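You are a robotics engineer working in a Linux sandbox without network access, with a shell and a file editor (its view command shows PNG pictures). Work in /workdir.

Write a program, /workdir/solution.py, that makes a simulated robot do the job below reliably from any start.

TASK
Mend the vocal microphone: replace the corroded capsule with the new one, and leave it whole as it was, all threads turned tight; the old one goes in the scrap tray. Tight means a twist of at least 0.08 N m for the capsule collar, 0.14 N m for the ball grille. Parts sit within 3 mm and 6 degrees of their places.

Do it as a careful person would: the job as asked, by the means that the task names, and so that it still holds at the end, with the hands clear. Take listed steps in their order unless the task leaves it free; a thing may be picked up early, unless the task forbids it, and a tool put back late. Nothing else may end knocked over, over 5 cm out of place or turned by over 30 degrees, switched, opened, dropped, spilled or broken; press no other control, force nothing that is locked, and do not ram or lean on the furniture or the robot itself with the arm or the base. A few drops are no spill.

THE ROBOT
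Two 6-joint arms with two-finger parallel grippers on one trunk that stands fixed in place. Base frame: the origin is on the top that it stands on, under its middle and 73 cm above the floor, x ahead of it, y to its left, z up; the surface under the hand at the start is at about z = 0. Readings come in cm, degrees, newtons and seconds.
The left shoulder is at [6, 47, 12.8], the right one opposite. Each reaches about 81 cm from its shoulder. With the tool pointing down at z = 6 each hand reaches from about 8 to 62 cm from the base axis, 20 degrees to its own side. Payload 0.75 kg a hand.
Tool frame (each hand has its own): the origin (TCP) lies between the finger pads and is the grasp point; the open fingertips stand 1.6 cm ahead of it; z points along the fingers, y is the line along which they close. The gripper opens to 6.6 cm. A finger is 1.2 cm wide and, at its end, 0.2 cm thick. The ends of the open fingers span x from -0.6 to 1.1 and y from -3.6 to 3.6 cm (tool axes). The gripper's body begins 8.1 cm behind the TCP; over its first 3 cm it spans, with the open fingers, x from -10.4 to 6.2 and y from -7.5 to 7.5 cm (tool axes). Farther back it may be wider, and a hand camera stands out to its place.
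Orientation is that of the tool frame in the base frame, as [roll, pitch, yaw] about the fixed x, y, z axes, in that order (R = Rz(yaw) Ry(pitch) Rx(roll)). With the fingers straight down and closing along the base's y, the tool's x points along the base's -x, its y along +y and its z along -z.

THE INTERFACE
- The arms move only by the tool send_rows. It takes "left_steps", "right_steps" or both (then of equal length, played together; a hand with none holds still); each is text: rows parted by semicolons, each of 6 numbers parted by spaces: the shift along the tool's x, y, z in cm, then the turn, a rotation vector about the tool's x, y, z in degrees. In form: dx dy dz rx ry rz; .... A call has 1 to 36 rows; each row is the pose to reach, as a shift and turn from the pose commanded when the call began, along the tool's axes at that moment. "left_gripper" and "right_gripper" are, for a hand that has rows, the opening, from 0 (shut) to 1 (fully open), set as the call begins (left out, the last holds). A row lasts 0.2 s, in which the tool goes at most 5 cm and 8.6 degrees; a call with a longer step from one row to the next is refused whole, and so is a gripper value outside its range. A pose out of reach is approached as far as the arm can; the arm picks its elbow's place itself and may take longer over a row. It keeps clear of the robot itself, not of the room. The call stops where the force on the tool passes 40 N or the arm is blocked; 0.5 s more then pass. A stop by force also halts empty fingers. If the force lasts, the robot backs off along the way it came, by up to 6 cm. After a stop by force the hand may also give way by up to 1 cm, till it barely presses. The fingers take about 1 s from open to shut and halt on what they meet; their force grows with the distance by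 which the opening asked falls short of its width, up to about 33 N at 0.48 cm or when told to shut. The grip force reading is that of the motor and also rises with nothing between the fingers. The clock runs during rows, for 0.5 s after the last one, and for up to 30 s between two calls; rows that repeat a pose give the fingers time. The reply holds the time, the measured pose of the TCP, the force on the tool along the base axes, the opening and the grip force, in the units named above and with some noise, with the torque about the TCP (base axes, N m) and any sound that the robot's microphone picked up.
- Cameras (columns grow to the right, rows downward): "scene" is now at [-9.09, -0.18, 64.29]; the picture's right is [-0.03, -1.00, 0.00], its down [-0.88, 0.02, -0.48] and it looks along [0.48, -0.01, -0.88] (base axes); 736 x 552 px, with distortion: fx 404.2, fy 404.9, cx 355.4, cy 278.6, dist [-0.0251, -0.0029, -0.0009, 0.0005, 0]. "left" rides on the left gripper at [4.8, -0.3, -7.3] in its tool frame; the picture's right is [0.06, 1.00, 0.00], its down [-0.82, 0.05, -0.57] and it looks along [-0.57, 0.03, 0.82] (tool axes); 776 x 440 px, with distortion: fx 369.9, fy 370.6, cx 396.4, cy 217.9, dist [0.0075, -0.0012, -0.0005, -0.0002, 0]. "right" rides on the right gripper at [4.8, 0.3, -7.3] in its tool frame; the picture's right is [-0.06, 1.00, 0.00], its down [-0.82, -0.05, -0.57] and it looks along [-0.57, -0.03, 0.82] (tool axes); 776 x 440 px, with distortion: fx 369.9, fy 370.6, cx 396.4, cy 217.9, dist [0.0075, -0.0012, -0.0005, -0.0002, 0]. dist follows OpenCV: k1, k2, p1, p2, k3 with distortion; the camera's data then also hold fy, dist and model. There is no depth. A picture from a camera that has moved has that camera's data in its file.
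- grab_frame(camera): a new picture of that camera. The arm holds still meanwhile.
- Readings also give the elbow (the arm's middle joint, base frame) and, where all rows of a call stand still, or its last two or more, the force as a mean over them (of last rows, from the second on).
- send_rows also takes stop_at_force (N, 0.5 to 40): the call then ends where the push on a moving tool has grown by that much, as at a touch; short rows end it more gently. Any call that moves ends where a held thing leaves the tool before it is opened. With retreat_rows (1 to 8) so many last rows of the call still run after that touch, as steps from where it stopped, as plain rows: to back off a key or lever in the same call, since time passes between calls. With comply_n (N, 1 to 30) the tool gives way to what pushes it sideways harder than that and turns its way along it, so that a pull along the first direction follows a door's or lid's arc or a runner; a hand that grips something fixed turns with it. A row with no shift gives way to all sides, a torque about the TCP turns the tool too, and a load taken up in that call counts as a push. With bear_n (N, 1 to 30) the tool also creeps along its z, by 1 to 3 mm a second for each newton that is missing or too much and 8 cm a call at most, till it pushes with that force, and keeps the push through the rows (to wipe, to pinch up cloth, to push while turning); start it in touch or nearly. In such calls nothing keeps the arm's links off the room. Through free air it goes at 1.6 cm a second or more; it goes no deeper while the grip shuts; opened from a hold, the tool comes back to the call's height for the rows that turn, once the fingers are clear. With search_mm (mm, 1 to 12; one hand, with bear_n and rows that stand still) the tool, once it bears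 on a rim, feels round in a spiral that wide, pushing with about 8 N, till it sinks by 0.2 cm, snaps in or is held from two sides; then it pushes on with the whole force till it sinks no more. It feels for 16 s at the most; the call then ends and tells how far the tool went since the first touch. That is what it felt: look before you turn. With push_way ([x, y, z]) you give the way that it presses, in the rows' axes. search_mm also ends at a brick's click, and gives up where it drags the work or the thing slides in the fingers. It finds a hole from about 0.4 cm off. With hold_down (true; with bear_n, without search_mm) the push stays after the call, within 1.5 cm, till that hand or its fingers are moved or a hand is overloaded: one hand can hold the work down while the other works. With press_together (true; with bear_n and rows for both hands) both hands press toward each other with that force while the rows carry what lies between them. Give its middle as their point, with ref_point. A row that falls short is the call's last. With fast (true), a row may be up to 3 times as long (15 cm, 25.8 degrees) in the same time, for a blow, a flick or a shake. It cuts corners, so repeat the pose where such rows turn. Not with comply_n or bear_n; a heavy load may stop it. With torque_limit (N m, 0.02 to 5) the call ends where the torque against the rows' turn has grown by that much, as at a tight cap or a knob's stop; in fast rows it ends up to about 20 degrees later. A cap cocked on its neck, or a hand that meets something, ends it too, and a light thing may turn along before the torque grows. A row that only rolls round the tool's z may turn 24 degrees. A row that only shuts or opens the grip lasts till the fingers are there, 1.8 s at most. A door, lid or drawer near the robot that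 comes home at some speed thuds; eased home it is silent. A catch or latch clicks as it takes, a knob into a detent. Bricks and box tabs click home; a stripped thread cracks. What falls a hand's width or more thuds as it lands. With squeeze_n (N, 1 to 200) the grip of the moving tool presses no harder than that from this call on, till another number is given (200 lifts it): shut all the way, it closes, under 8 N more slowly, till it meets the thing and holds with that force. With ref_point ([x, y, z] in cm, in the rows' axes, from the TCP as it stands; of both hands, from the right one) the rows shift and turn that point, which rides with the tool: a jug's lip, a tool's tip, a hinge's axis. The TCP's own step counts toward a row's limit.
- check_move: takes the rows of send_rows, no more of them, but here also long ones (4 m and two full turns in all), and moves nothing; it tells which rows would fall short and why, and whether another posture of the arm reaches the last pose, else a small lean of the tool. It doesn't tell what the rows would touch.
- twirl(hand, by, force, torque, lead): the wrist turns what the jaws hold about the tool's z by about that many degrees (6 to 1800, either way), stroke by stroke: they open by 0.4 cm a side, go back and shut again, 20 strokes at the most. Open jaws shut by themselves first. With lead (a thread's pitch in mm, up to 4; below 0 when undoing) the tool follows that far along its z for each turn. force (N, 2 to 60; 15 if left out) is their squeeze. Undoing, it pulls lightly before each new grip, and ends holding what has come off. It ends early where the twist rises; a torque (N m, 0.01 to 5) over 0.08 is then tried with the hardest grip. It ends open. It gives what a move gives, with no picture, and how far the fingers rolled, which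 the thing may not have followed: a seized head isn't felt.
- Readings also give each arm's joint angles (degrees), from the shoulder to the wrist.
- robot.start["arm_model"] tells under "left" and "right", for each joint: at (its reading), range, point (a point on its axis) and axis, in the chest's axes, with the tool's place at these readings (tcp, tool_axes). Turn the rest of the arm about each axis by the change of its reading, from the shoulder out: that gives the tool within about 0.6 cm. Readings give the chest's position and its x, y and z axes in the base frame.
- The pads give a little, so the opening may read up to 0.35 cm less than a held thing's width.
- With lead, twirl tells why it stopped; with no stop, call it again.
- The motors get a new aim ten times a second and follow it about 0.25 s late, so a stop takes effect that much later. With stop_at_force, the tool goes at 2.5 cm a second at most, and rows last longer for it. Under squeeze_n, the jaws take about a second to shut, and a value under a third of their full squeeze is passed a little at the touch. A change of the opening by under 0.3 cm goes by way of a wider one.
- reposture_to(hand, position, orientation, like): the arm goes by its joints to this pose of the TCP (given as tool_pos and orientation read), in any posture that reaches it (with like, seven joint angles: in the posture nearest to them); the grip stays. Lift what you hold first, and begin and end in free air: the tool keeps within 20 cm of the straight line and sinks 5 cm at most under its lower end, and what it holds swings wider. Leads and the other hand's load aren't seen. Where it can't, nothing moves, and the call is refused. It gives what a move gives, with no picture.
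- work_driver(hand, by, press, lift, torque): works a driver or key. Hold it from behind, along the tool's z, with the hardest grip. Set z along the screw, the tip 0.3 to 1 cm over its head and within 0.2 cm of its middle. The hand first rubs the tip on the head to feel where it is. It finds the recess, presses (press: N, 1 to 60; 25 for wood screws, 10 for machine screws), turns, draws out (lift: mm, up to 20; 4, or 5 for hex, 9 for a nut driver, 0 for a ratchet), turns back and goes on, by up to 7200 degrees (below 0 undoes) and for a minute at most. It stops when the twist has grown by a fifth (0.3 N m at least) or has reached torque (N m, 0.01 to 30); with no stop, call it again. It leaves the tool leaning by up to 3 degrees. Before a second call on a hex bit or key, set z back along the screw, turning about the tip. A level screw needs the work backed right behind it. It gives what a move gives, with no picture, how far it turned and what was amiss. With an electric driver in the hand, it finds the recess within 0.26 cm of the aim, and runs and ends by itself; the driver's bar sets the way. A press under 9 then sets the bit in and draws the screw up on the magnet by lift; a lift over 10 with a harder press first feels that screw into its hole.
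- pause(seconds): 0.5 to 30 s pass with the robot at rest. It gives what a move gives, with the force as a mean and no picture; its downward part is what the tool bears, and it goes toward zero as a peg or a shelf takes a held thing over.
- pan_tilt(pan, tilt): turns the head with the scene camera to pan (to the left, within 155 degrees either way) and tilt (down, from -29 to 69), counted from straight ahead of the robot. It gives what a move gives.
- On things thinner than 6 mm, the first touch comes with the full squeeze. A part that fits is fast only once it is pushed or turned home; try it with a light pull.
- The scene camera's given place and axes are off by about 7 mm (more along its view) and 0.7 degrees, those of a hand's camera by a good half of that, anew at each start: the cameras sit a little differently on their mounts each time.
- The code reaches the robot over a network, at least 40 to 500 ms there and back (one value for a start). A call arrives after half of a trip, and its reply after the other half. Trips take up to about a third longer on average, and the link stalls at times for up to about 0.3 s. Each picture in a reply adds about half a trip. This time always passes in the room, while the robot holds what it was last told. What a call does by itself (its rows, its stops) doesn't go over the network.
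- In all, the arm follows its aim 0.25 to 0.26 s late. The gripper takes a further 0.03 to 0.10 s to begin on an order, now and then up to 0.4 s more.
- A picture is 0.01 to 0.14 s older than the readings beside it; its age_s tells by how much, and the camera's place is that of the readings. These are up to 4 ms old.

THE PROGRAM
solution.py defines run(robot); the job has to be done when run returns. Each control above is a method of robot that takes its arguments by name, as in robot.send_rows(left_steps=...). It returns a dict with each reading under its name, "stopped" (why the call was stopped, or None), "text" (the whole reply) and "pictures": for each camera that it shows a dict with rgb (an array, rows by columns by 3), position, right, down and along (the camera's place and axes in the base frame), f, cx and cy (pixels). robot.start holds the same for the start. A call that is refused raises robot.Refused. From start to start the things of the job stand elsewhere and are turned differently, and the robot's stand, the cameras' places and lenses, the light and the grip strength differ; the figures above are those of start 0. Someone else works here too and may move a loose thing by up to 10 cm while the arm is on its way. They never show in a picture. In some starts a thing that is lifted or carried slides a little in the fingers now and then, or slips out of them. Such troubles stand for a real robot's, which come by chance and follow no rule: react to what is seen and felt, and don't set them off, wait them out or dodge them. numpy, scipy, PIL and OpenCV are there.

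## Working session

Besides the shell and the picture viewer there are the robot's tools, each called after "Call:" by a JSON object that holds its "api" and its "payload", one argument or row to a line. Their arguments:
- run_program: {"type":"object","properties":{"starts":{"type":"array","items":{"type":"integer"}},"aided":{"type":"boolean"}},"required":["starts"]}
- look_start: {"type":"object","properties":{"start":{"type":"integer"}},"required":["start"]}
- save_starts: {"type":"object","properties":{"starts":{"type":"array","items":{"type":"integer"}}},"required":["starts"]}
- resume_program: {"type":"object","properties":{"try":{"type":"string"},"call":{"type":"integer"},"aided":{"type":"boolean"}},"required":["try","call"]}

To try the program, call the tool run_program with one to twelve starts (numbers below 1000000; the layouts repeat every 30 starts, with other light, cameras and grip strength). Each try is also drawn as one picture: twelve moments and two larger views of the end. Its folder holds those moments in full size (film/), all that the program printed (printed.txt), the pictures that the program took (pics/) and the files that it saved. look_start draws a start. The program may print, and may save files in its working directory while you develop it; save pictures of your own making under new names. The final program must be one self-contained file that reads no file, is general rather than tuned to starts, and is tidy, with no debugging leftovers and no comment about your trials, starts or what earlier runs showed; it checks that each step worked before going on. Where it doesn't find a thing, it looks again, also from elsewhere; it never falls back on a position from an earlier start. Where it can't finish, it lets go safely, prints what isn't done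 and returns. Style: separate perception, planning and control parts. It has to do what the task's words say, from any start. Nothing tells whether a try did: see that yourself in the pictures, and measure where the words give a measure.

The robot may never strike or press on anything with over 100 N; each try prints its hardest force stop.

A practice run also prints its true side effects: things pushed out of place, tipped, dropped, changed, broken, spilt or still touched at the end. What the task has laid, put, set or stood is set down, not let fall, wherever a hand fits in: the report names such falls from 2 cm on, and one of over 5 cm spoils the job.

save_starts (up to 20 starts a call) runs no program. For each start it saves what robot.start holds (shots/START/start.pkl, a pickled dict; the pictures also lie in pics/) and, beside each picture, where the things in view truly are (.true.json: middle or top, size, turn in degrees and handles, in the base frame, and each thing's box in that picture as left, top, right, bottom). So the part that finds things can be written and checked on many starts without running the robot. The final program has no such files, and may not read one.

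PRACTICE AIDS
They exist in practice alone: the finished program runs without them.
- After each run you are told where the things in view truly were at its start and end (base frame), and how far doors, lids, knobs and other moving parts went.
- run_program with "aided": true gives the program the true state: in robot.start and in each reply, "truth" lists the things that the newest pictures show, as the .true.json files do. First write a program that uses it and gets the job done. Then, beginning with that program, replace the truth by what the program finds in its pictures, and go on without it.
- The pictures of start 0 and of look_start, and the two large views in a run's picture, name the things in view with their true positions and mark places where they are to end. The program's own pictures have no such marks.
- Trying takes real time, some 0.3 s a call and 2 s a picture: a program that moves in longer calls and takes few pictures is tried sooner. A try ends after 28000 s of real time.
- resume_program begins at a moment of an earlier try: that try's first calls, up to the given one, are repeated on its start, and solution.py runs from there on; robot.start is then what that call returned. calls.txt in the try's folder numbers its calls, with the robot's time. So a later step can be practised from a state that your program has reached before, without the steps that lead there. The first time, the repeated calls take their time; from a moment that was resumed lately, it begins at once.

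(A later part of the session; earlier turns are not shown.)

```bash
cd /workdir && wc -l src/*.py dev/head.py dev/tail.py && cat build.sh && cat dev/head.py dev/tail.py && cat src/a_geometry.py src/b_parts.py
```

```text
  134 src/a_geometry.py
  124 src/b_parts.py
  123 src/c1_views.py
  118 src/c2_fit.py
   71 src/c3_calibration.py
   77 src/c4_maps.py
   55 src/c5_finding.py
  112 src/d1_bench.py
  208 src/d2_planner.py
  149 src/e_arm.py
  357 src/f_hand.py
  182 src/g_job.py
   13 dev/head.py
  121 dev/tail.py
 1844 total
#!/bin/bash
# dev build: sources + instrumentation (+ extra files); R="run call" resumes from a checkpoint
cd /workdir; { cat dev/head.py; for f in src/*.py; do cat $f; echo; echo; done; cat dev/tail.py "$@"; if [ -n "$R" ]; then set -- $R; echo "RESUME=('$1',$2)"; fi; } > solution.py; python3 -m py_compile solution.py
import pickle
from contextlib import suppress
from dataclasses import dataclass, replace
from functools import cached_property
from itertools import product

import cv2
import numpy as np
from scipy import ndimage
from scipy.optimize import least_squares
from scipy.spatial.transform import Rotation



# ---------------------------------------------------------------- dev instrumentation
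import time as _time, traceback as _tb
np.set_printoptions(precision=2,suppress=True,linewidth=220)
_S=dict(log=[],views=[],fits=[],depth=0,truth={})
class _Rec:
    def __init__(s,robot): s._r=robot; s.start=robot.start; s.Refused=robot.Refused; s.n=0
    def __getattr__(s,n):
        def f(**k):
            r=getattr(s._r,n)(**k); s.n+=1
            if n=='grab_frame': _S['pic']=r['pictures'].get('left'); _S['truth']={t['name']:t for t in r.get('truth',[])}
            elif 'left_tool_pos' in r:
                A=_S['job'].arm; _S['log'].append((s.n,n,{a:b for a,b in k.items() if a!='left_steps'},r['left_tool_pos'],r['left_orientation'],r['left_joint angles'],r['left_ft_force'],r['left_ft_torque'],r['left_gripper_width'],r['stopped'],r['t'],A.aim.copy()))
                if r['stopped']: _p('STOP',r['stopped'][:230])
                extra=[l for l in r['text'].split('\n') if any(w in l for w in ('sound','thud','click','crack','heard'))]
                if extra: _p('SOUND',extra)
            return r
        return f
_TR=open('trace.txt','w'); _print=print
def _p(*a): _print(f"{_S['rec'].n:4d}"+' '*_S['depth'],*a,file=_TR,flush=True)
def print(*a): _p('!!',*a); _print(_S['rec'].n,*a)
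def _fmt(a):
    if isinstance(a,Part): return a.name.split()[-1] if a not in (OLD,NEW) else a.name.split()[0]
    if isinstance(a,Load): return _fmt(a.part)+'@'+_fmt(a.hold)
    if isinstance(a,np.ndarray) and a.shape==(4,4): return f'{a[:3,3]}z{a[:3,2]}'
    if isinstance(a,(tuple,list)) and len(a)<5 and not any(isinstance(x,(View,Lathe,tuple)) for x in a): return '('+' '.join(_fmt(x) for x in a)+')'
    if isinstance(a,(float,np.floating)): return f'{a:.2f}'
    if isinstance(a,(np.ndarray,int,bool,np.bool_,str,type(None))): return str(a).replace('\n','')
    return '.'
def _trace(cls,*names):
    for n in names:
        def w(s,*a,_f=getattr(cls,n),_n=n,**k):
            _p(_n,*map(_fmt,a)); _S['depth']+=1
            try: return _f(s,*a,**k)
            finally: _S['depth']-=1
        setattr(cls,n,w)
def _result(cls,*names):
    for n in names:
        def w(s,*a,_f=getattr(cls,n),_n=n,**k):
            t=_time.process_time(); r=_f(s,*a,**k); _p(_n,'->',_fmt(r),'%.1fs'%(_time.process_time()-t)); return r
        setattr(cls,n,w)
_trace(Job,*'take park scrap fit secure recover check_scrap stand_back'.split())
_trace(Scout,'find','_inspect','sweep','find_tray')
_trace(Hand,'pick','set_down','slide_on','unscrew','tighten')
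_result(Planner,'fitting','parking'); _result(Mapper,'holds')
def _look(s,_f=Arm.look):
    v=_f(s); v.number=len(_S['views']); p=_S['pic']; v.truth=_S['truth']
    _S['views'].append(dict(pic={**p,'rgb':None},call=_S['rec'].n,joints=s.joints,width=s.width,truth=_S['truth'])); return v
Arm.look=_look
def _true(name,views):
    t=next((v.truth[name] for v in views[::-1] if name in v.truth),None); m=_S.get('mic_true')
    if t is None or m is None or 'centre' not in t: return None
    o=np.array([6,47.]); a=bearing(_S['job'].bench.mic-o)-bearing(m-o)
    return (np.r_[o+rotation(UP*a)[:2,:2]@(np.array(t['centre'][:2])-o),t['centre'][2]],t.get('tilt'))
def _fit(n):
    f=globals()[n]
    def w(*a,**k):
        t=_time.process_time(); pose,sup=f(*a,**k); part=a[0].part if isinstance(a[0],Load) else a[0]; views=[a[1]] if n=='find_held' else a[1] if n=='find_on_microphone' else a[2]
        world=views[0].tool@pose if n=='find_held' else pose; tr=_true(part.name,views)
        _S['fits'].append(dict(kind=n,part=part.name,views=[v.number for v in views],pose=world,support=sup,true=tr,stack=[p.name for p in _S['job'].bench.stack],call=_S['rec'].n))
        _p(n,_fmt(part),_fmt(pose),'sup %.2f'%sup,'' if tr is None else f'err{apply(world,UP*part.shape.height/2)-tr[0]} tilt {tilt_of(world):.0f}/{tr[1]}','%.1fs'%(_time.process_time()-t)); return pose,sup
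    globals()[n]=w
for _n in ('find_resting','find_again','find_on_microphone','find_held'): _fit(_n)
def _chart(s,views,_f=Scout.chart):
    _f(s,views); b=s.bench; t=next((v.truth['ball grille'] for v in views if 'ball grille' in v.truth),None)
    if t: _S['mic_true']=np.array(t['centre'][:2])
    _p('mic',b.mic,'errors',s.arm.rig.errors,'tray',None if b.tray is None else b.tray.mean(0),'stand',b.lumps,'new',b.places.get(NEW))
Scout.chart=_chart
def find_handle(place,*a,_f=find_handle):
    r=_f(place,*a); _p('find_handle',r-place); return r
def _creep(s,pose,*a,_f=Arm.creep,**k):
    n=_S['rec'].n; z=s.pose[2,3]; r=_f(s,pose,*a,**k); e=difference(pose,s.pose)
    if VERBOSE or not r: _p(' creep',f'{z:.2f}->{pose[2,3]:.2f}',r,'err',e[:3],'F',s.force,'n',_S['rec'].n-n)
    return r
Arm.creep=_creep
def _settle(s,pose,*a,_f=Arm.settle,**k):
    n=_S['rec'].n; _f(s,pose,*a,**k); n=_S['rec'].n-n
    if n>5 or VERBOSE>1: _p(' settle',difference(pose,s.pose),'n',n)
Arm.settle=_settle
def _roll(s,angle,*a,_f=Arm.roll,**k):
    q=s.joints; r=_f(s,angle,*a,**k)
    if 0<angle<3: _S.setdefault('tw',[]).append(round(s.twist,2))
    elif k and VERBOSE: _p(' roll %.0f did %.0f twist %.2f w %.2f'%(angle,(s.joints-q)@s.rig.chain.roll,s.twist,s.width),s.pose[:3,3])
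    return r
Arm.roll=_roll
def _tight(s,*a,_f=Hand.tighten):
    try: return _f(s,*a)
    finally: _p(' twists',_S.pop('tw',None))
Hand.tighten=_tight
VERBOSE=1
_run=run
import io as _io, os as _os
class _Pk(pickle.Pickler):
    def persistent_id(s,o):
        if o is _S['rec']: return ('robot',)
        if isinstance(o,Part): return ('g',next(n for n in ('OLD','NEW','COLLAR','FILTER','GRILLE') if globals()[n] is o))
        if isinstance(o,type) and globals().get(o.__name__) is o: return ('g',o.__name__)
        if isinstance(o,dict) and 'left_tool_pos' in o: return ('reply',)
class _Un(pickle.Unpickler):
    def persistent_load(s,p): return _S['rec'] if p[0]=='robot' else _S['rec'].start if p[0]=='reply' else globals()[p[1]]
def _step(s,_f=Job.step):
    b=_io.BytesIO(); _Pk(b).dump((s.__dict__,_S.get('mic_true'))); _S.setdefault('ck',{})[_S['rec'].n]=__import__('zlib').compress(b.getvalue(),1); return _f(s)
Job.step=_step
def _init(s,robot,_f=Job.__init__):
    _S['job']=s; _f(s,robot)
    if RESUME:
        run_,n=RESUME; d,_S['mic_true']=_Un(_io.BytesIO(__import__('zlib').decompress(pickle.load(open(f'/workdir/runs/{run_}/ck.pkl','rb'))[n]))).load()
        def merge(new,old):
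            for k,v in new.__dict__.items(): old.__dict__.setdefault(k,v)
        [merge(getattr(s,k),d[k]) for k in ('hand','bench','arm','scout','planner')]
        s.__dict__.update(d); robot.n=n; 
RESUME=None
Job.__init__=_init
def run(robot):
    _S['rec']=_Rec(robot); t=_time.time()
    try: _run(_S['rec'])
    except Exception: print(_tb.format_exc())
    J=_S['job']; print('END real %.0fs cpu %.0fs'%(_time.time()-t,_time.process_time()),[_fmt(p) for p in J.bench.stack],J.scrapped)
    pickle.dump(_S.get('ck'),open('ck.pkl','wb'))
    st={k:v for k,v in robot.start.items() if k!='pictures'}; st['pictures']={'left':{**robot.start['pictures']['left'],'rgb':None}}
    pickle.dump(dict(start=st,log=_S['log'],views=_S['views'],fits=_S['fits'],errors=J.arm.rig.errors,mic=J.bench.mic,relief=J.bench.relief,tray=J.bench.tray,wood=J.scout.mapper and J.scout.mapper.wood),open('log.pkl','wb'))
# ======================================================================
# Geometry
# ======================================================================

UP = np.array([0.0, 0.0, 1.0])
FINGERS_DOWN = np.diag([-1.0, 1.0, -1.0])


class Setback(Exception):
    """A step didn't work; it may be tried again."""


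class NoWay(Setback):
    """The hand can't get to where it should go."""


def unit(v):
    v = np.asarray(v, float)
    return v / np.maximum(np.linalg.norm(v, axis=-1, keepdims=True), 1e-12)


def rotation(vector):
    """Rotation matrix of a rotation vector in degrees."""
    return cv2.Rodrigues(np.radians(np.asarray(vector, float)))[0]


def rotation_vector(matrix):
    return np.degrees(Rotation.from_matrix(matrix).as_rotvec())


def angle_between(a, b):
    return float(np.degrees(np.arccos(np.clip(unit(a) @ unit(b), -1, 1))))


def frame(position=(0, 0, 0), axes=None):
    T = np.eye(4)
    T[:3, 3] = position
    if axes is not None:
        T[:3, :3] = axes
    return T


def upright(x, y, z=0.0, yaw=0.0):
    return frame((x, y, z), rotation(UP * yaw))


def inverse(T):
    return frame(-T[:3, :3].T @ T[:3, 3], T[:3, :3].T)


def apply(T, points):
    return np.asarray(points, float) @ T[:3, :3].T + T[:3, 3]


def shifted(T, shift):
    return frame(T[:3, 3] + shift, T[:3, :3])


def nudge(step):
    """Frame of a small step: three shifts and a rotation vector."""
    return frame(step[:3], rotation(step[3:6]))


def difference(a, b):
    """The shift and the rotation vector, along the base axes, that take frame a to frame b."""
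    return np.r_[b[:3, 3] - a[:3, 3], rotation_vector(b[:3, :3] @ a[:3, :3].T)]


def bearing(way):
    return float(np.degrees(np.arctan2(way[1], way[0])))


def wrapped(angle):
    return (angle + 180) % 360 - 180


def tilt_of(pose):
    return angle_between(pose[:3, 2], UP)


def tool_axes(yaw, lean=0.0):
    """Fingers down, turned by yaw, then leant about the line along which they close."""
    return rotation(UP * yaw) @ FINGERS_DOWN @ rotation((0, lean, 0))


class Chain:
    """Kinematics of one arm, from the model that the robot gives of itself."""

    JOINTS = [0, 1, 3, 4, 5, 6]

    def __init__(self, start, side):
        model = start["arm_model"][side]
        chest = frame(start["chest position"], np.array(start["chest axes"], float).T)
        self.home = np.array(model["at"], float)[self.JOINTS]
        self.limits = np.array(model["range"], float)[self.JOINTS]
        self.points = apply(chest, np.array(model["point"])[self.JOINTS])
        self.axes = unit(np.array(model["axis"])[self.JOINTS] @ chest[:3, :3].T)
        axes = Rotation.from_matrix(np.array(model["tool_axes"]).T).as_matrix()
        self.tool = chest @ frame(model["tcp"], axes)
        self.roll = np.eye(6)[5] * np.sign(self.axes[5] @ self.tool[:3, 2])

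    def links(self, q):
        """The tool's frame, and a point on each joint's axis with its direction."""
        R, t = np.eye(3), np.zeros(3)
        points, axes = np.empty((6, 3)), np.empty((6, 3))
        for i in range(6):
            points[i], axes[i] = R @ self.points[i] + t, R @ self.axes[i]
            R = R @ rotation(self.axes[i] * (q[i] - self.home[i]))
            t = points[i] - R @ self.points[i]
        return frame(t, R) @ self.tool, points, axes

    def forward(self, q):
        return self.links(q)[0]

    def jacobian(self, q):
        tool, points, axes = self.links(q)
        return tool, np.vstack([np.radians(np.cross(axes, tool[:3, 3] - points)).T, axes.T])

    def solve(self, goal, seed):
        """The joint angles nearest to seed that reach goal, or None."""
        q = np.array(seed, float)
        for _ in range(30):
            tool, J = self.jacobian(q)
            error = difference(tool, goal)
            if np.abs(error).max() < 1e-4:
                return q
            step = np.linalg.solve(J.T @ J + 1e-7 * np.eye(6), J.T @ error)
            q += step / max(1.0, np.abs(step).max() / 30)
        return None


def read_pose(reply):
    axes = Rotation.from_euler("xyz", reply["left_orientation"], degrees=True).as_matrix()
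    return frame(reply["left_tool_pos"], axes)
# ======================================================================
# The shapes of the microphone and of the hand (cm)
# ======================================================================

class Lathe:
    """A solid of revolution about z. Its outline runs outward at the foot and inward at the top;
    each corner is (radius, height, whether it shows as a line)."""

    CELL = 0.02

    def __init__(self, *outline):
        self.corners = np.array(outline, float)[:, :2]
        self.lines = np.array(outline, float)[:, 2] > 0
        self.radius, self.height = self.corners.max(0)
        self.sides = np.roll(self.corners, -1, axis=0) - self.corners
        self.normals = unit(self.sides[:, ::-1] * [1, -1])
        raster = np.zeros((int(self.height / self.CELL) + 6, int(self.radius / self.CELL) + 6), np.uint8)
        cv2.fillPoly(raster, [np.round(self.corners / self.CELL + [0, 2]).astype(np.int32)], 1)
        self.raster = cv2.erode(raster, np.ones((5, 5), np.uint8)) > 0

    def contains(self, points):
        rows = np.clip(points[..., 2] / self.CELL + 2.5, 0, len(self.raster) - 1).astype(int)
        columns = np.minimum(np.hypot(points[..., 0], points[..., 1]) / self.CELL + 0.5, self.raster.shape[1] - 1)
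        return self.raster[rows, columns.astype(int)]

    def hides(self, points, eye):
        depths = np.arange(0.1, np.hypot(2 * self.radius, self.height) + 3, 0.1)
        return self.contains(points[:, None] + unit(eye - points)[:, None] * depths[:, None]).any(1)

    def edges(self, eye, spacing):
        """Points, and directions, of the lines and contours that an eye sees."""
        reach, bearing = np.hypot(*eye[:2]) + 1e-9, np.arctan2(eye[1], eye[0])
        points, ways = [], []
        for i, (r, z) in enumerate(self.corners):
            count = int(2 * np.pi * r / spacing)
            turn = np.linspace(0, 2 * np.pi, count, endpoint=False)
            facing = [nr * (reach * np.cos(turn - bearing) - r) + nz * (eye[2] - z) > 0
                      for nr, nz in self.normals[[i - 1, i]]]
            turn = turn[facing[0] | facing[1] if self.lines[i] else facing[0] ^ facing[1]]
            points.append(np.c_[r * np.cos(turn), r * np.sin(turn), np.full(len(turn), z)])
            ways.append(np.c_[-np.sin(turn), np.cos(turn), 0 * turn])
            (nr, nz), (dr, dz) = self.normals[i], self.sides[i]
            if abs(nr * r + nz * (z - eye[2])) < nr * reach:
                count = int(round(np.hypot(dr, dz) / spacing))
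                along = (np.arange(count)[:, None] + 0.5) / max(count, 1)
                for turn in bearing + np.array([-1, 1]) * np.arccos((nr * r + nz * (z - eye[2])) / (nr * reach)):
                    way = np.array([dr * np.cos(turn), dr * np.sin(turn), dz])
                    points.append([r * np.cos(turn), r * np.sin(turn), z] + along * way)
                    ways.append(np.tile(unit(way), (count, 1)))
        points, ways = np.concatenate(points), np.concatenate(ways)
        seen = ~self.hides(points, eye)
        return points[seen], ways[seen]


def arc(radius, height, first, last):
    """Corners along a sphere, between two latitudes."""
    angles = np.radians(np.linspace(first, last, int(abs(last - first) / 8) + 2))
    return [(radius * np.cos(a), height + radius * np.sin(a), 0) for a in angles]


@dataclass(frozen=True, eq=False)
class Part:
    name: str
    shape: Lathe
    colour: str
    home: float  # the height of its foot on the whole microphone
    entry: float  # the height of its foot where it begins to slide on
    waist: float  # how far above its foot the pads hold it
    depth: float  # how far beyond the TCP that point then lies
    width: float  # its diameter there
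    squeeze: float  # N
    lying: float  # its tilt when it lies on its side
    slant: float  # how far the fingers may lean from its axis when they fit it
    twist: float = 0.0  # N m, at which its thread has met the shoulder

    @property
    def seat(self):
        """The height of its foot when it has slid on and isn't yet screwed down."""
        return self.home + (THREAD_TURNS * THREAD_PITCH if self.twist else 0)

    def resting(self, place, floor, heading, tilt):
        """Its pose with its waist over a place and its lowest point on a floor."""
        radii, heights = self.shape.corners.T
        lowest = ((heights - self.waist) * np.cos(np.radians(tilt)) - radii * abs(np.sin(np.radians(tilt)))).min()
        return upright(*place[:2], floor - lowest, heading) @ frame(axes=rotation((0, tilt, 0))) @ frame(-UP * self.waist)

    def waist_at(self, pose):
        return apply(pose, UP * self.waist)


THREAD_TURNS, THREAD_PITCH = 3, 0.1

HANDLE = Lathe((0, 4.6, 0), (1.37, 4.6, 0), (1.72, 10.6, 0), (1.9, 11.0, 0), (1.9, 12.12, 0), (1.82, 12.2, 0),
               (1.55, 12.2, 1), (1.55, 13.0, 1), (1.1, 13.0, 0), (1.1, 13.8, 1), (0.7, 13.8, 1), (0.5, 13.5, 0),
               (0.5, 12.4, 0), (0, 12.4, 0))
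CAPSULE = Lathe((0, 0, 0), (0.45, 0, 1), (0.45, 1.3, 0), (1.04, 1.3, 1), (1.04, 1.53, 0), (0.885, 1.53, 1),
                (0.885, 3.85, 0), (0.77, 3.95, 1), (0, 3.95, 0))
RING = Lathe((1.17, 0, 1), (1.4, 0, 1), (1.31, 1.29, 1), (0.95, 1.29, 1))
CAP = Lathe((1.05, 0, 1), (1.4, 0, 1), (1.38, 2.2, 1), (1.245, 2.59, 0), (0.8, 2.9, 0), (0, 2.9, 0), (0, 2.2, 0),
            (1.05, 2.2, 0))
BALL = Lathe((1.6, 0, 1), (1.9, 0, 1), (1.9, 1.7, 0), *arc(2.53, 3.33, -38, -10), (2.61, 2.92, 1), (2.61, 3.72, 1),
             *arc(2.53, 3.33, 10, 50), (1.487, 5.377, 1), *arc(2.53, 3.33, 64, 90), (0, 5.4, 0), (1.6, 4.8, 0))

OLD = Part("corroded capsule", CAPSULE, "brown", home=12.5, entry=13.8, waist=2.7, depth=0.6, width=1.8,
           squeeze=25, lying=94, slant=55)
NEW = replace(OLD, name="new capsule", colour="blue")
COLLAR = Part("capsule collar", RING, "grey", home=13.15, entry=16.45, waist=0.75, depth=1.05, width=2.8,
              squeeze=200, lying=92, slant=25, twist=0.3)
FILTER = Part("pop filter", CAP, "yellow", home=14.45, entry=16.45, waist=1.2, depth=0.6, width=2.8,
              squeeze=14, lying=90, slant=55)
GRILLE = Part("ball grille", BALL, "grey", home=12.2, entry=17.35, waist=3.33, depth=0.05, width=5.0,
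              squeeze=200, lying=77, slant=55, twist=0.4)
MENDED = (NEW, COLLAR, FILTER, GRILLE)

# Radius and top of the cylinders that enclose the holder, the bare handle and the capsule stand.
HOLDER = ((3.2, 4.6), (1.9, 12.2), (1.55, 13.0), (1.1, 13.8))
STAND = (3.2, 2.6)
HOLDER_FOOT, TRAY_FLOOR, TRAY_RIM = 5.9, 0.4, 2.8

# The hand, in the tool's frame. A finger's sections: z, least x, most x, thickness.
FULL_OPENING, PAD_MIDDLE = 6.6, 0.4
FINGER = ((1.6, -0.15, 0.95, 0.25), (-4.3, -1.2, 2.7, 2.2), (-8.0, -2.9, 2.9, 2.2))
HAND_BOXES = (((-2.0, -7.5, -10.4), (2.0, 7.5, -8.1)), ((2.0, -1.2, -9.8), (6.2, 1.2, -7.0)),
              ((-11.6, -2.7, -14.6), (-3.8, 2.7, -10.5)), ((-3.8, -3.0, -22.5), (3.0, 3.0, -10.4)))
```

```bash
cd /workdir && cat src/d1_bench.py src/d2_planner.py
```

```text
# ======================================================================
# Planning: what is where
# ======================================================================

class Bench:
    """What the robot knows of the things on the table."""

    POLE = (0.0, 0.0, 3.0, 70.0)

    def __init__(self):
        self.mic = self.tray = self.relief = self.field = None
        self.lumps = []  # where the capsule stand, or something else of its size, is in the way
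        self.stack = [OLD, COLLAR, FILTER, GRILLE]
        self.places = {}  # roughly where each loose part is
        self.poses = {}  # exactly, where that is known

    def on_mic(self, height, heading=0.0):
        return upright(*self.mic, height, heading)

    def over_mic(self, place):
        return np.linalg.norm(place[:2] - self.mic) < 3

    def in_tray(self, place):
        return cv2.pointPolygonTest(self.tray.astype(np.float32), tuple(map(float, place)), True) > 0.5

    def put(self, part, pose):
        self.take(part)
        self.places[part], self.poses[part] = part.waist_at(pose)[:2], pose

    def lose(self, part, place):
        self.take(part)
        self.places[part] = np.array(place[:2])

    def take(self, part):
        self.stack = [other for other in self.stack if other is not part]
        self.places.pop(part, None)
        self.poses.pop(part, None)

    def set_relief(self, heights):
        self.relief = heights
        self.field = ndimage.distance_transform_edt(heights[::2, ::2, None] <= np.arange(40)) * 2 * Mapper.CELL - 0.5

    def shapes(self, without=None):
        """The shapes and poses of the handle and of what is on it."""
        return [(HANDLE, self.on_mic(0))] + [(part.shape, self.on_mic(part.home))
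                                             for part in self.stack if part is not without]

    def posts(self, without=None):
        """Upright cylinders (x, y, radius, top) that enclose the things that are known."""
        posts = [self.POLE] + [(*self.mic, *ring) for ring in HOLDER]
        posts += [(*self.mic, part.shape.radius, part.home + part.shape.height) for part in self.stack if part is not without]
        for part, place in self.places.items():
            if part is without:
                continue
            pose, size = self.poses.get(part), max(part.shape.height, 2 * part.shape.radius)
            if pose is None:
                posts.append((*place, 0.7 * size, size + (part.entry if self.over_mic(place) else 1)))
            elif tilt_of(pose) < 20:
                posts.append((*place, part.shape.radius, pose[2, 3] + part.shape.height))
            else:
                posts.append((*place, 0.7 * size, part.waist_at(pose)[2] + size / 2))
        posts += [(*place, *STAND) for place in self.lumps]
        if self.tray is not None:
            rim = np.linspace(self.tray, np.roll(self.tray, 1, axis=0), 8, endpoint=False).reshape(-1, 2)
            posts += [(*point, 0.5, TRAY_RIM) for point in rim]
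        return np.array(posts)

    def distances(self, points, posts):
        """How far each point is from the table and from all that stands on it."""
        aside = np.linalg.norm(points[:, None, :2] - posts[:, :2], axis=-1) - posts[:, 2]
        above = points[:, 2:] - posts[:, 3]
        apart = np.where((aside > 0) & (above > 0), np.hypot(aside, above), np.maximum(aside, above))
        nearest = np.minimum(apart.min(1), points[:, 2])
        if self.field is None:
            return nearest
        cells = (points - [*Mapper.GRID[0, 0], 0]) / (2 * Mapper.CELL)
        return np.minimum(nearest, ndimage.map_coordinates(self.field, cells.T, order=1, mode="nearest"))

    def free_places(self, without):
        """Places on the bare table, the roomiest and handiest first."""
        cells = Mapper.GRID[::2, ::2].reshape(-1, 2)
        posts = self.posts(without)
        room = (np.linalg.norm(cells[:, None] - posts[:, :2], axis=-1) - posts[:, 2]).min(1)
        room = np.minimum(room, self.field[..., 0].ravel() - 1)
        room = np.minimum(room, np.linalg.norm(cells - self.POLE[:2], axis=1) - 12)
        if self.tray is not None:
            room[np.linalg.norm(cells - self.tray.mean(0), axis=1) < 7] = 0
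        away = np.linalg.norm(cells - self.mic, axis=1)
        room = np.minimum(room, away - HOLDER_FOOT)
        merit = np.minimum(room, 6.5) - 0.1 * np.abs(away - 13) - 0.15 * np.maximum(self.mic[1] - cells[:, 1], 0)
        places = []
        for i in np.argsort(-merit)[:600]:
            if room[i] > 3 and all(np.linalg.norm(cells[i] - other) > 3 for other in places):
                places.append(cells[i])
        return places


@dataclass
class Load:
    """A part in the fingers, its pose in the tool's frame, and whether the last picture bore that out."""
    part: Part
    hold: np.ndarray
    seen: bool = False

    @property
    def slant(self):
        return angle_between(self.hold[:3, 2], -UP)

    @property
    def points(self):
        ring = np.array([(1, 0), (0, 1), (-1, 0), (0, -1)])
        return apply(self.hold, [(*(way * r), z) for r, z in self.part.shape.corners[::2] for way in ring])
# ======================================================================
# Planning: grasps, views and ways
# ======================================================================

def box_points(low, high):
    """Points over the faces of a box, about 2 cm apart."""
    points = np.array(list(product(*(np.linspace(a, b, int(np.ceil((b - a) / 2.2)) + 1) for a, b in zip(low, high)))))
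    return points[((points == low) | (points == high)).any(1)]


def finger_points(opening):
    sections = np.concatenate([np.linspace(a, b, 6, endpoint=False) for a, b in zip(FINGER, FINGER[1:])])
    return np.array([(x, side * (opening / 2 + y), z) for z, back, front, thick in sections
                     for x in (back, front) for y in (0, thick) for side in (-1, 1)])


def opening_for(part):
    return min(part.width + 1.8, FULL_OPENING)


class Planner:
    """Chooses poses that the arm reaches with the hand clear of everything, and ways between them."""

    BODY = np.concatenate([box_points(*box) for box in HAND_BOXES])
    HEADINGS = range(-180, 180, 15)
    STANDOFF = 6.0
    STROKE = 180.0
    OPEN_AIR = (18.0, 22.0)

    def __init__(self, rig, bench):
        self.rig, self.bench = rig, bench
        self.chosen, self.shunned = None, []

    def shun(self):
        """Makes poses like the one chosen last dearer, because it didn't work."""
        if self.chosen is not None:
            self.shunned.append(self.chosen)

    def _shunning(self, pose):
        gaps = np.array([difference(pose, other) for other in self.shunned]).reshape(-1, 2, 3)
        return 30 * (np.linalg.norm(gaps, axis=2) < (3, 25)).all(1).sum()

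    def posture(self, pose, seed=None):
        """Joint angles, well within their ranges, that reach a pose; or None."""
        chain = self.rig.chain
        if seed is None:
            seed = np.array([-bearing(pose[:3, 3] - 15 * pose[:3, 2] - chain.points[0]), 10, 70, 0, 90, 0])
            seed += chain.roll * bearing(self.rig.tool(seed)[:3, :3].T @ pose[:3, 0])
        joints = self.rig.joints_for(pose, seed)
        if joints is None or (joints < chain.limits[:, 0] + 4).any() or (joints > chain.limits[:, 1] - 4).any():
            return None
        return joints if joints[4] > 12 and 26 < joints[2] < 160 else None

    def _gaps(self, joints, tips, posts):
        """The least distances that the fingers, and the rest of the hand and forearm, keep."""
        tool, axes, _ = self.rig.chain.links(joints + self.rig.offsets)
        forearm = self.bench.distances(np.linspace(axes[2], axes[4], 8), posts).min() - 4
        body = self.bench.distances(apply(tool, self.BODY), posts).min()
        return self.bench.distances(apply(tool, tips), posts).min(), min(body, forearm)

    def _room(self, poses, tips, posts):
        """1 if a series of poses has all the room that is wished for, 0 where it touches, less if out of reach."""
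        room, joints = 1.0, None
        for pose in poses:
            joints = self.posture(pose, joints)
            if joints is None:
                return -np.inf
            fingers, body = self._gaps(joints, tips, posts)
            room = min(room, fingers / 0.25, body / 2.0)
        return room

    def _choose(self, options, opening, without=None):
        """Of options (cost, poses, result), the result that is cheapest once lack of room is charged."""
        tips, posts = finger_points(opening), self.bench.posts(without)
        best, least = None, np.inf
        for cost, poses, result in sorted(options, key=lambda option: option[0]):
            if cost >= least:
                break
            room = self._room(poses, tips, posts)
            if room > 0.1 and (cost := cost + 60 * (1 - room) + self._shunning(poses[0])) < least:
                best, least, self.chosen = result, cost, poses[0]
        return best

    def _turning(self, pose):
        """A small charge for poses that turn the wrist far from the middle of its range."""
        middle = bearing(pose[:3, 3] - self.rig.chain.points[0])
        return 0.04 * abs(wrapped(bearing(pose[:3, 1]) - 90 - middle))

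    @staticmethod
    def grip_on(part, pose, axes, depth):
        """The tool's pose with the part's waist between the pads, and the load that this gives."""
        tool = frame(part.waist_at(pose) - axes @ (PAD_MIDDLE, 0, depth), axes)
        way = axes.T @ pose[:3, 2]
        turned = rotation((0, np.degrees(np.arctan2(-way[0], -way[2])), 0)) @ FINGERS_DOWN
        return tool, Load(part, frame((PAD_MIDDLE, 0, depth), turned) @ frame(-UP * part.waist))

    def grasp(self, part, pose):
        """The tool's axes and the depth for the grasp that lies most nearly along the part's axis."""
        lying = abs(pose[2, 2]) < 0.8
        headings = bearing(pose[:3, 2]) + np.array([0, 180]) if lying else self.HEADINGS
        options = []
        for heading, lean, depth in product(headings, range(-48, 49, 6), {part.depth, max(part.depth, 1.0), 1.2}):
            axes = tool_axes(heading, lean)
            tool, load = self.grip_on(part, pose, axes, depth)
            poses = [tool, tool @ frame(-UP * self.STANDOFF), shifted(tool, UP * 4)]
            options.append((load.slant + 25 * (depth - part.depth) + self._turning(tool), poses, (axes, depth)))
        return self._choose(options, opening_for(part), part)

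    def fitting(self, load):
        """The heading at which the load can be lowered onto the microphone."""
        options = []
        for heading in self.HEADINGS:
            poses = [self.bench.on_mic(height, heading) @ inverse(load.hold) for height in (load.part.seat, load.part.entry + 2)]
            options.append((self._turning(poses[0]), poses, heading))
        return self._choose(options, opening_for(load.part))

    def laying(self, load, place, floor, tilts):
        """The load's pose for setting it down; tilts maps those at which it may rest to their costs."""
        options, tips = [], finger_points(opening_for(load.part))
        for heading, tilt in product(self.HEADINGS, tilts):
            pose = load.part.resting(place, floor, heading, tilt)
            tool = pose @ inverse(load.hold)
            lean = angle_between(tool[:3, 2], -UP)
            facing = abs(pose[:2, 2] @ unit(self.rig.chain.points[0, :2] - place) - abs(np.sin(np.radians(tilt))))
            fall = max(floor + 0.25 - apply(tool, tips)[:, 2].min(), 0)
            if lean < 60 and fall < 1.2:
                poses = [shifted(tool, UP * fall), shifted(tool, UP * 5)]
                options.append((tilts[tilt] + 0.3 * lean + 10 * facing + 20 * fall + self._turning(tool), poses, pose))
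        return self._choose(options, opening_for(load.part))

    def parking(self, load):
        """The pose, on a free place and as upright as can be, at which to set the load down."""
        places = self.bench.free_places(load.part)
        for tilts in ({0: 0}, {load.part.lying: 0, -load.part.lying: 0}, {180: 0}):
            for place in places[:12]:
                pose = self.laying(load, place, 0.0, tilts)
                if pose is not None:
                    return pose
        return None

    def screwing(self, part, foot, heading):
        """The tool's pose for rolling a part on the microphone. The pads reach only just past the axis of the roll."""
        return self.bench.on_mic(foot + part.waist + part.depth, heading) @ frame(axes=FINGERS_DOWN) @ frame((-0.1, 0, 0))

    def stroke(self, part):
        """The heading at which a tightening stroke begins."""
        options = [(self._turning(self.screwing(part, part.home, heading - self.STROKE / 2)),
                    [self.screwing(part, part.home, heading - turn) for turn in np.linspace(0, self.STROKE, 10)], heading)
                   for heading in self.HEADINGS]
        return self._choose(options, opening_for(part), part)

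    def viewpoint(self, point, distance, earlier=(), without=None):
        """A pose from which the camera sees a point, from another side than the earlier poses do."""
        posts, options = self.bench.posts(without), []
        sight = self.rig.mount[:3, :3] @ unit((0, -0.12, 1))
        for heading, lean in product(self.HEADINGS, (0, 12, -12, 24)):
            axes = tool_axes(heading, lean)
            line = point - np.outer(np.arange(4.0, distance), axes @ sight)
            tool = frame(point - axes @ (distance * sight + self.rig.mount[:3, 3]), axes)
            alike = sum(np.exp(-(angle_between(axes @ sight, other[:3, :3] @ sight) / 25) ** 2) for other in earlier)
            hidden = max(0.0, 1.5 - self.bench.distances(line, posts).min())
            options.append((0.3 * abs(lean) + self._turning(tool) + 40 * alike + 25 * hidden, [tool, shifted(tool, -UP)], tool))
        return self._choose(options, FULL_OPENING)

    def way(self, start, pose, opening, load=None):
        """Joint angles to pass through, from start to a pose; None if there is no clear way."""
        goal = self.posture(pose)
        if goal is None:
            return None
        tips, posts = finger_points(opening), self.bench.posts()
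        if load:
            tips = np.r_[tips, load.points]
        ends = [min(self._gaps(joints, tips, posts)) for joints in (start, goal)]
        best, most = None, -0.5
        for way in self._ways(start, goal):
            spare = np.inf
            for joints in (q for a, b in zip(way, way[1:])
                           for q in np.linspace(a, b, int(np.abs((b - a) * [2, 2, 2, 1, 1, 0.5]).max() / 4) + 2)):
                wanted = min(2.0, *(gap + 0.05 * np.abs(joints - end).max() for gap, end in zip(ends, (start, goal))))
                spare = min(spare, min(self._gaps(joints, tips, posts)) - wanted)
                if spare < most:
                    break
            if spare > -0.1:
                return way[1:]
            if spare > most:
                best, most = way[1:], spare
        return best

    def _ways(self, start, goal):
        """Ways up, over and down, the plainest first; the last turn the wrist in open air."""
        for detour, height, level in product((False, True), (0, 8, 12, 16, 20, 23, 25, 27), (False, True)):
            up, down = ([end, *self._climb(end, height, level)] for end in (start, goal))
            if not detour:
                yield up + down[::-1]
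            elif (middle := self.posture(frame((*self.OPEN_AIR, max(height, 12)), FINGERS_DOWN))) is not None:
                yield up + [np.r_[middle[:5], end[5]] for end in (start, goal)] + down[::-1]

    def _climb(self, joints, height, level):
        """Postures that take the hand straight up to a height and, if asked, point it down there."""
        tool, steps = self.rig.tool(joints), []
        poses = [shifted(tool, UP * rise) for rise in np.arange(height - tool[2, 3], 0.5, -5)[::-1]]
        if level:
            poses.append(frame((*tool[:2, 3], max(height, tool[2, 3])), tool_axes(bearing(tool[:3, 1]) - 90)))
        for pose in poses:
            found = self.posture(pose, joints)
            if found is not None:
                steps.append(found)
        return steps
```

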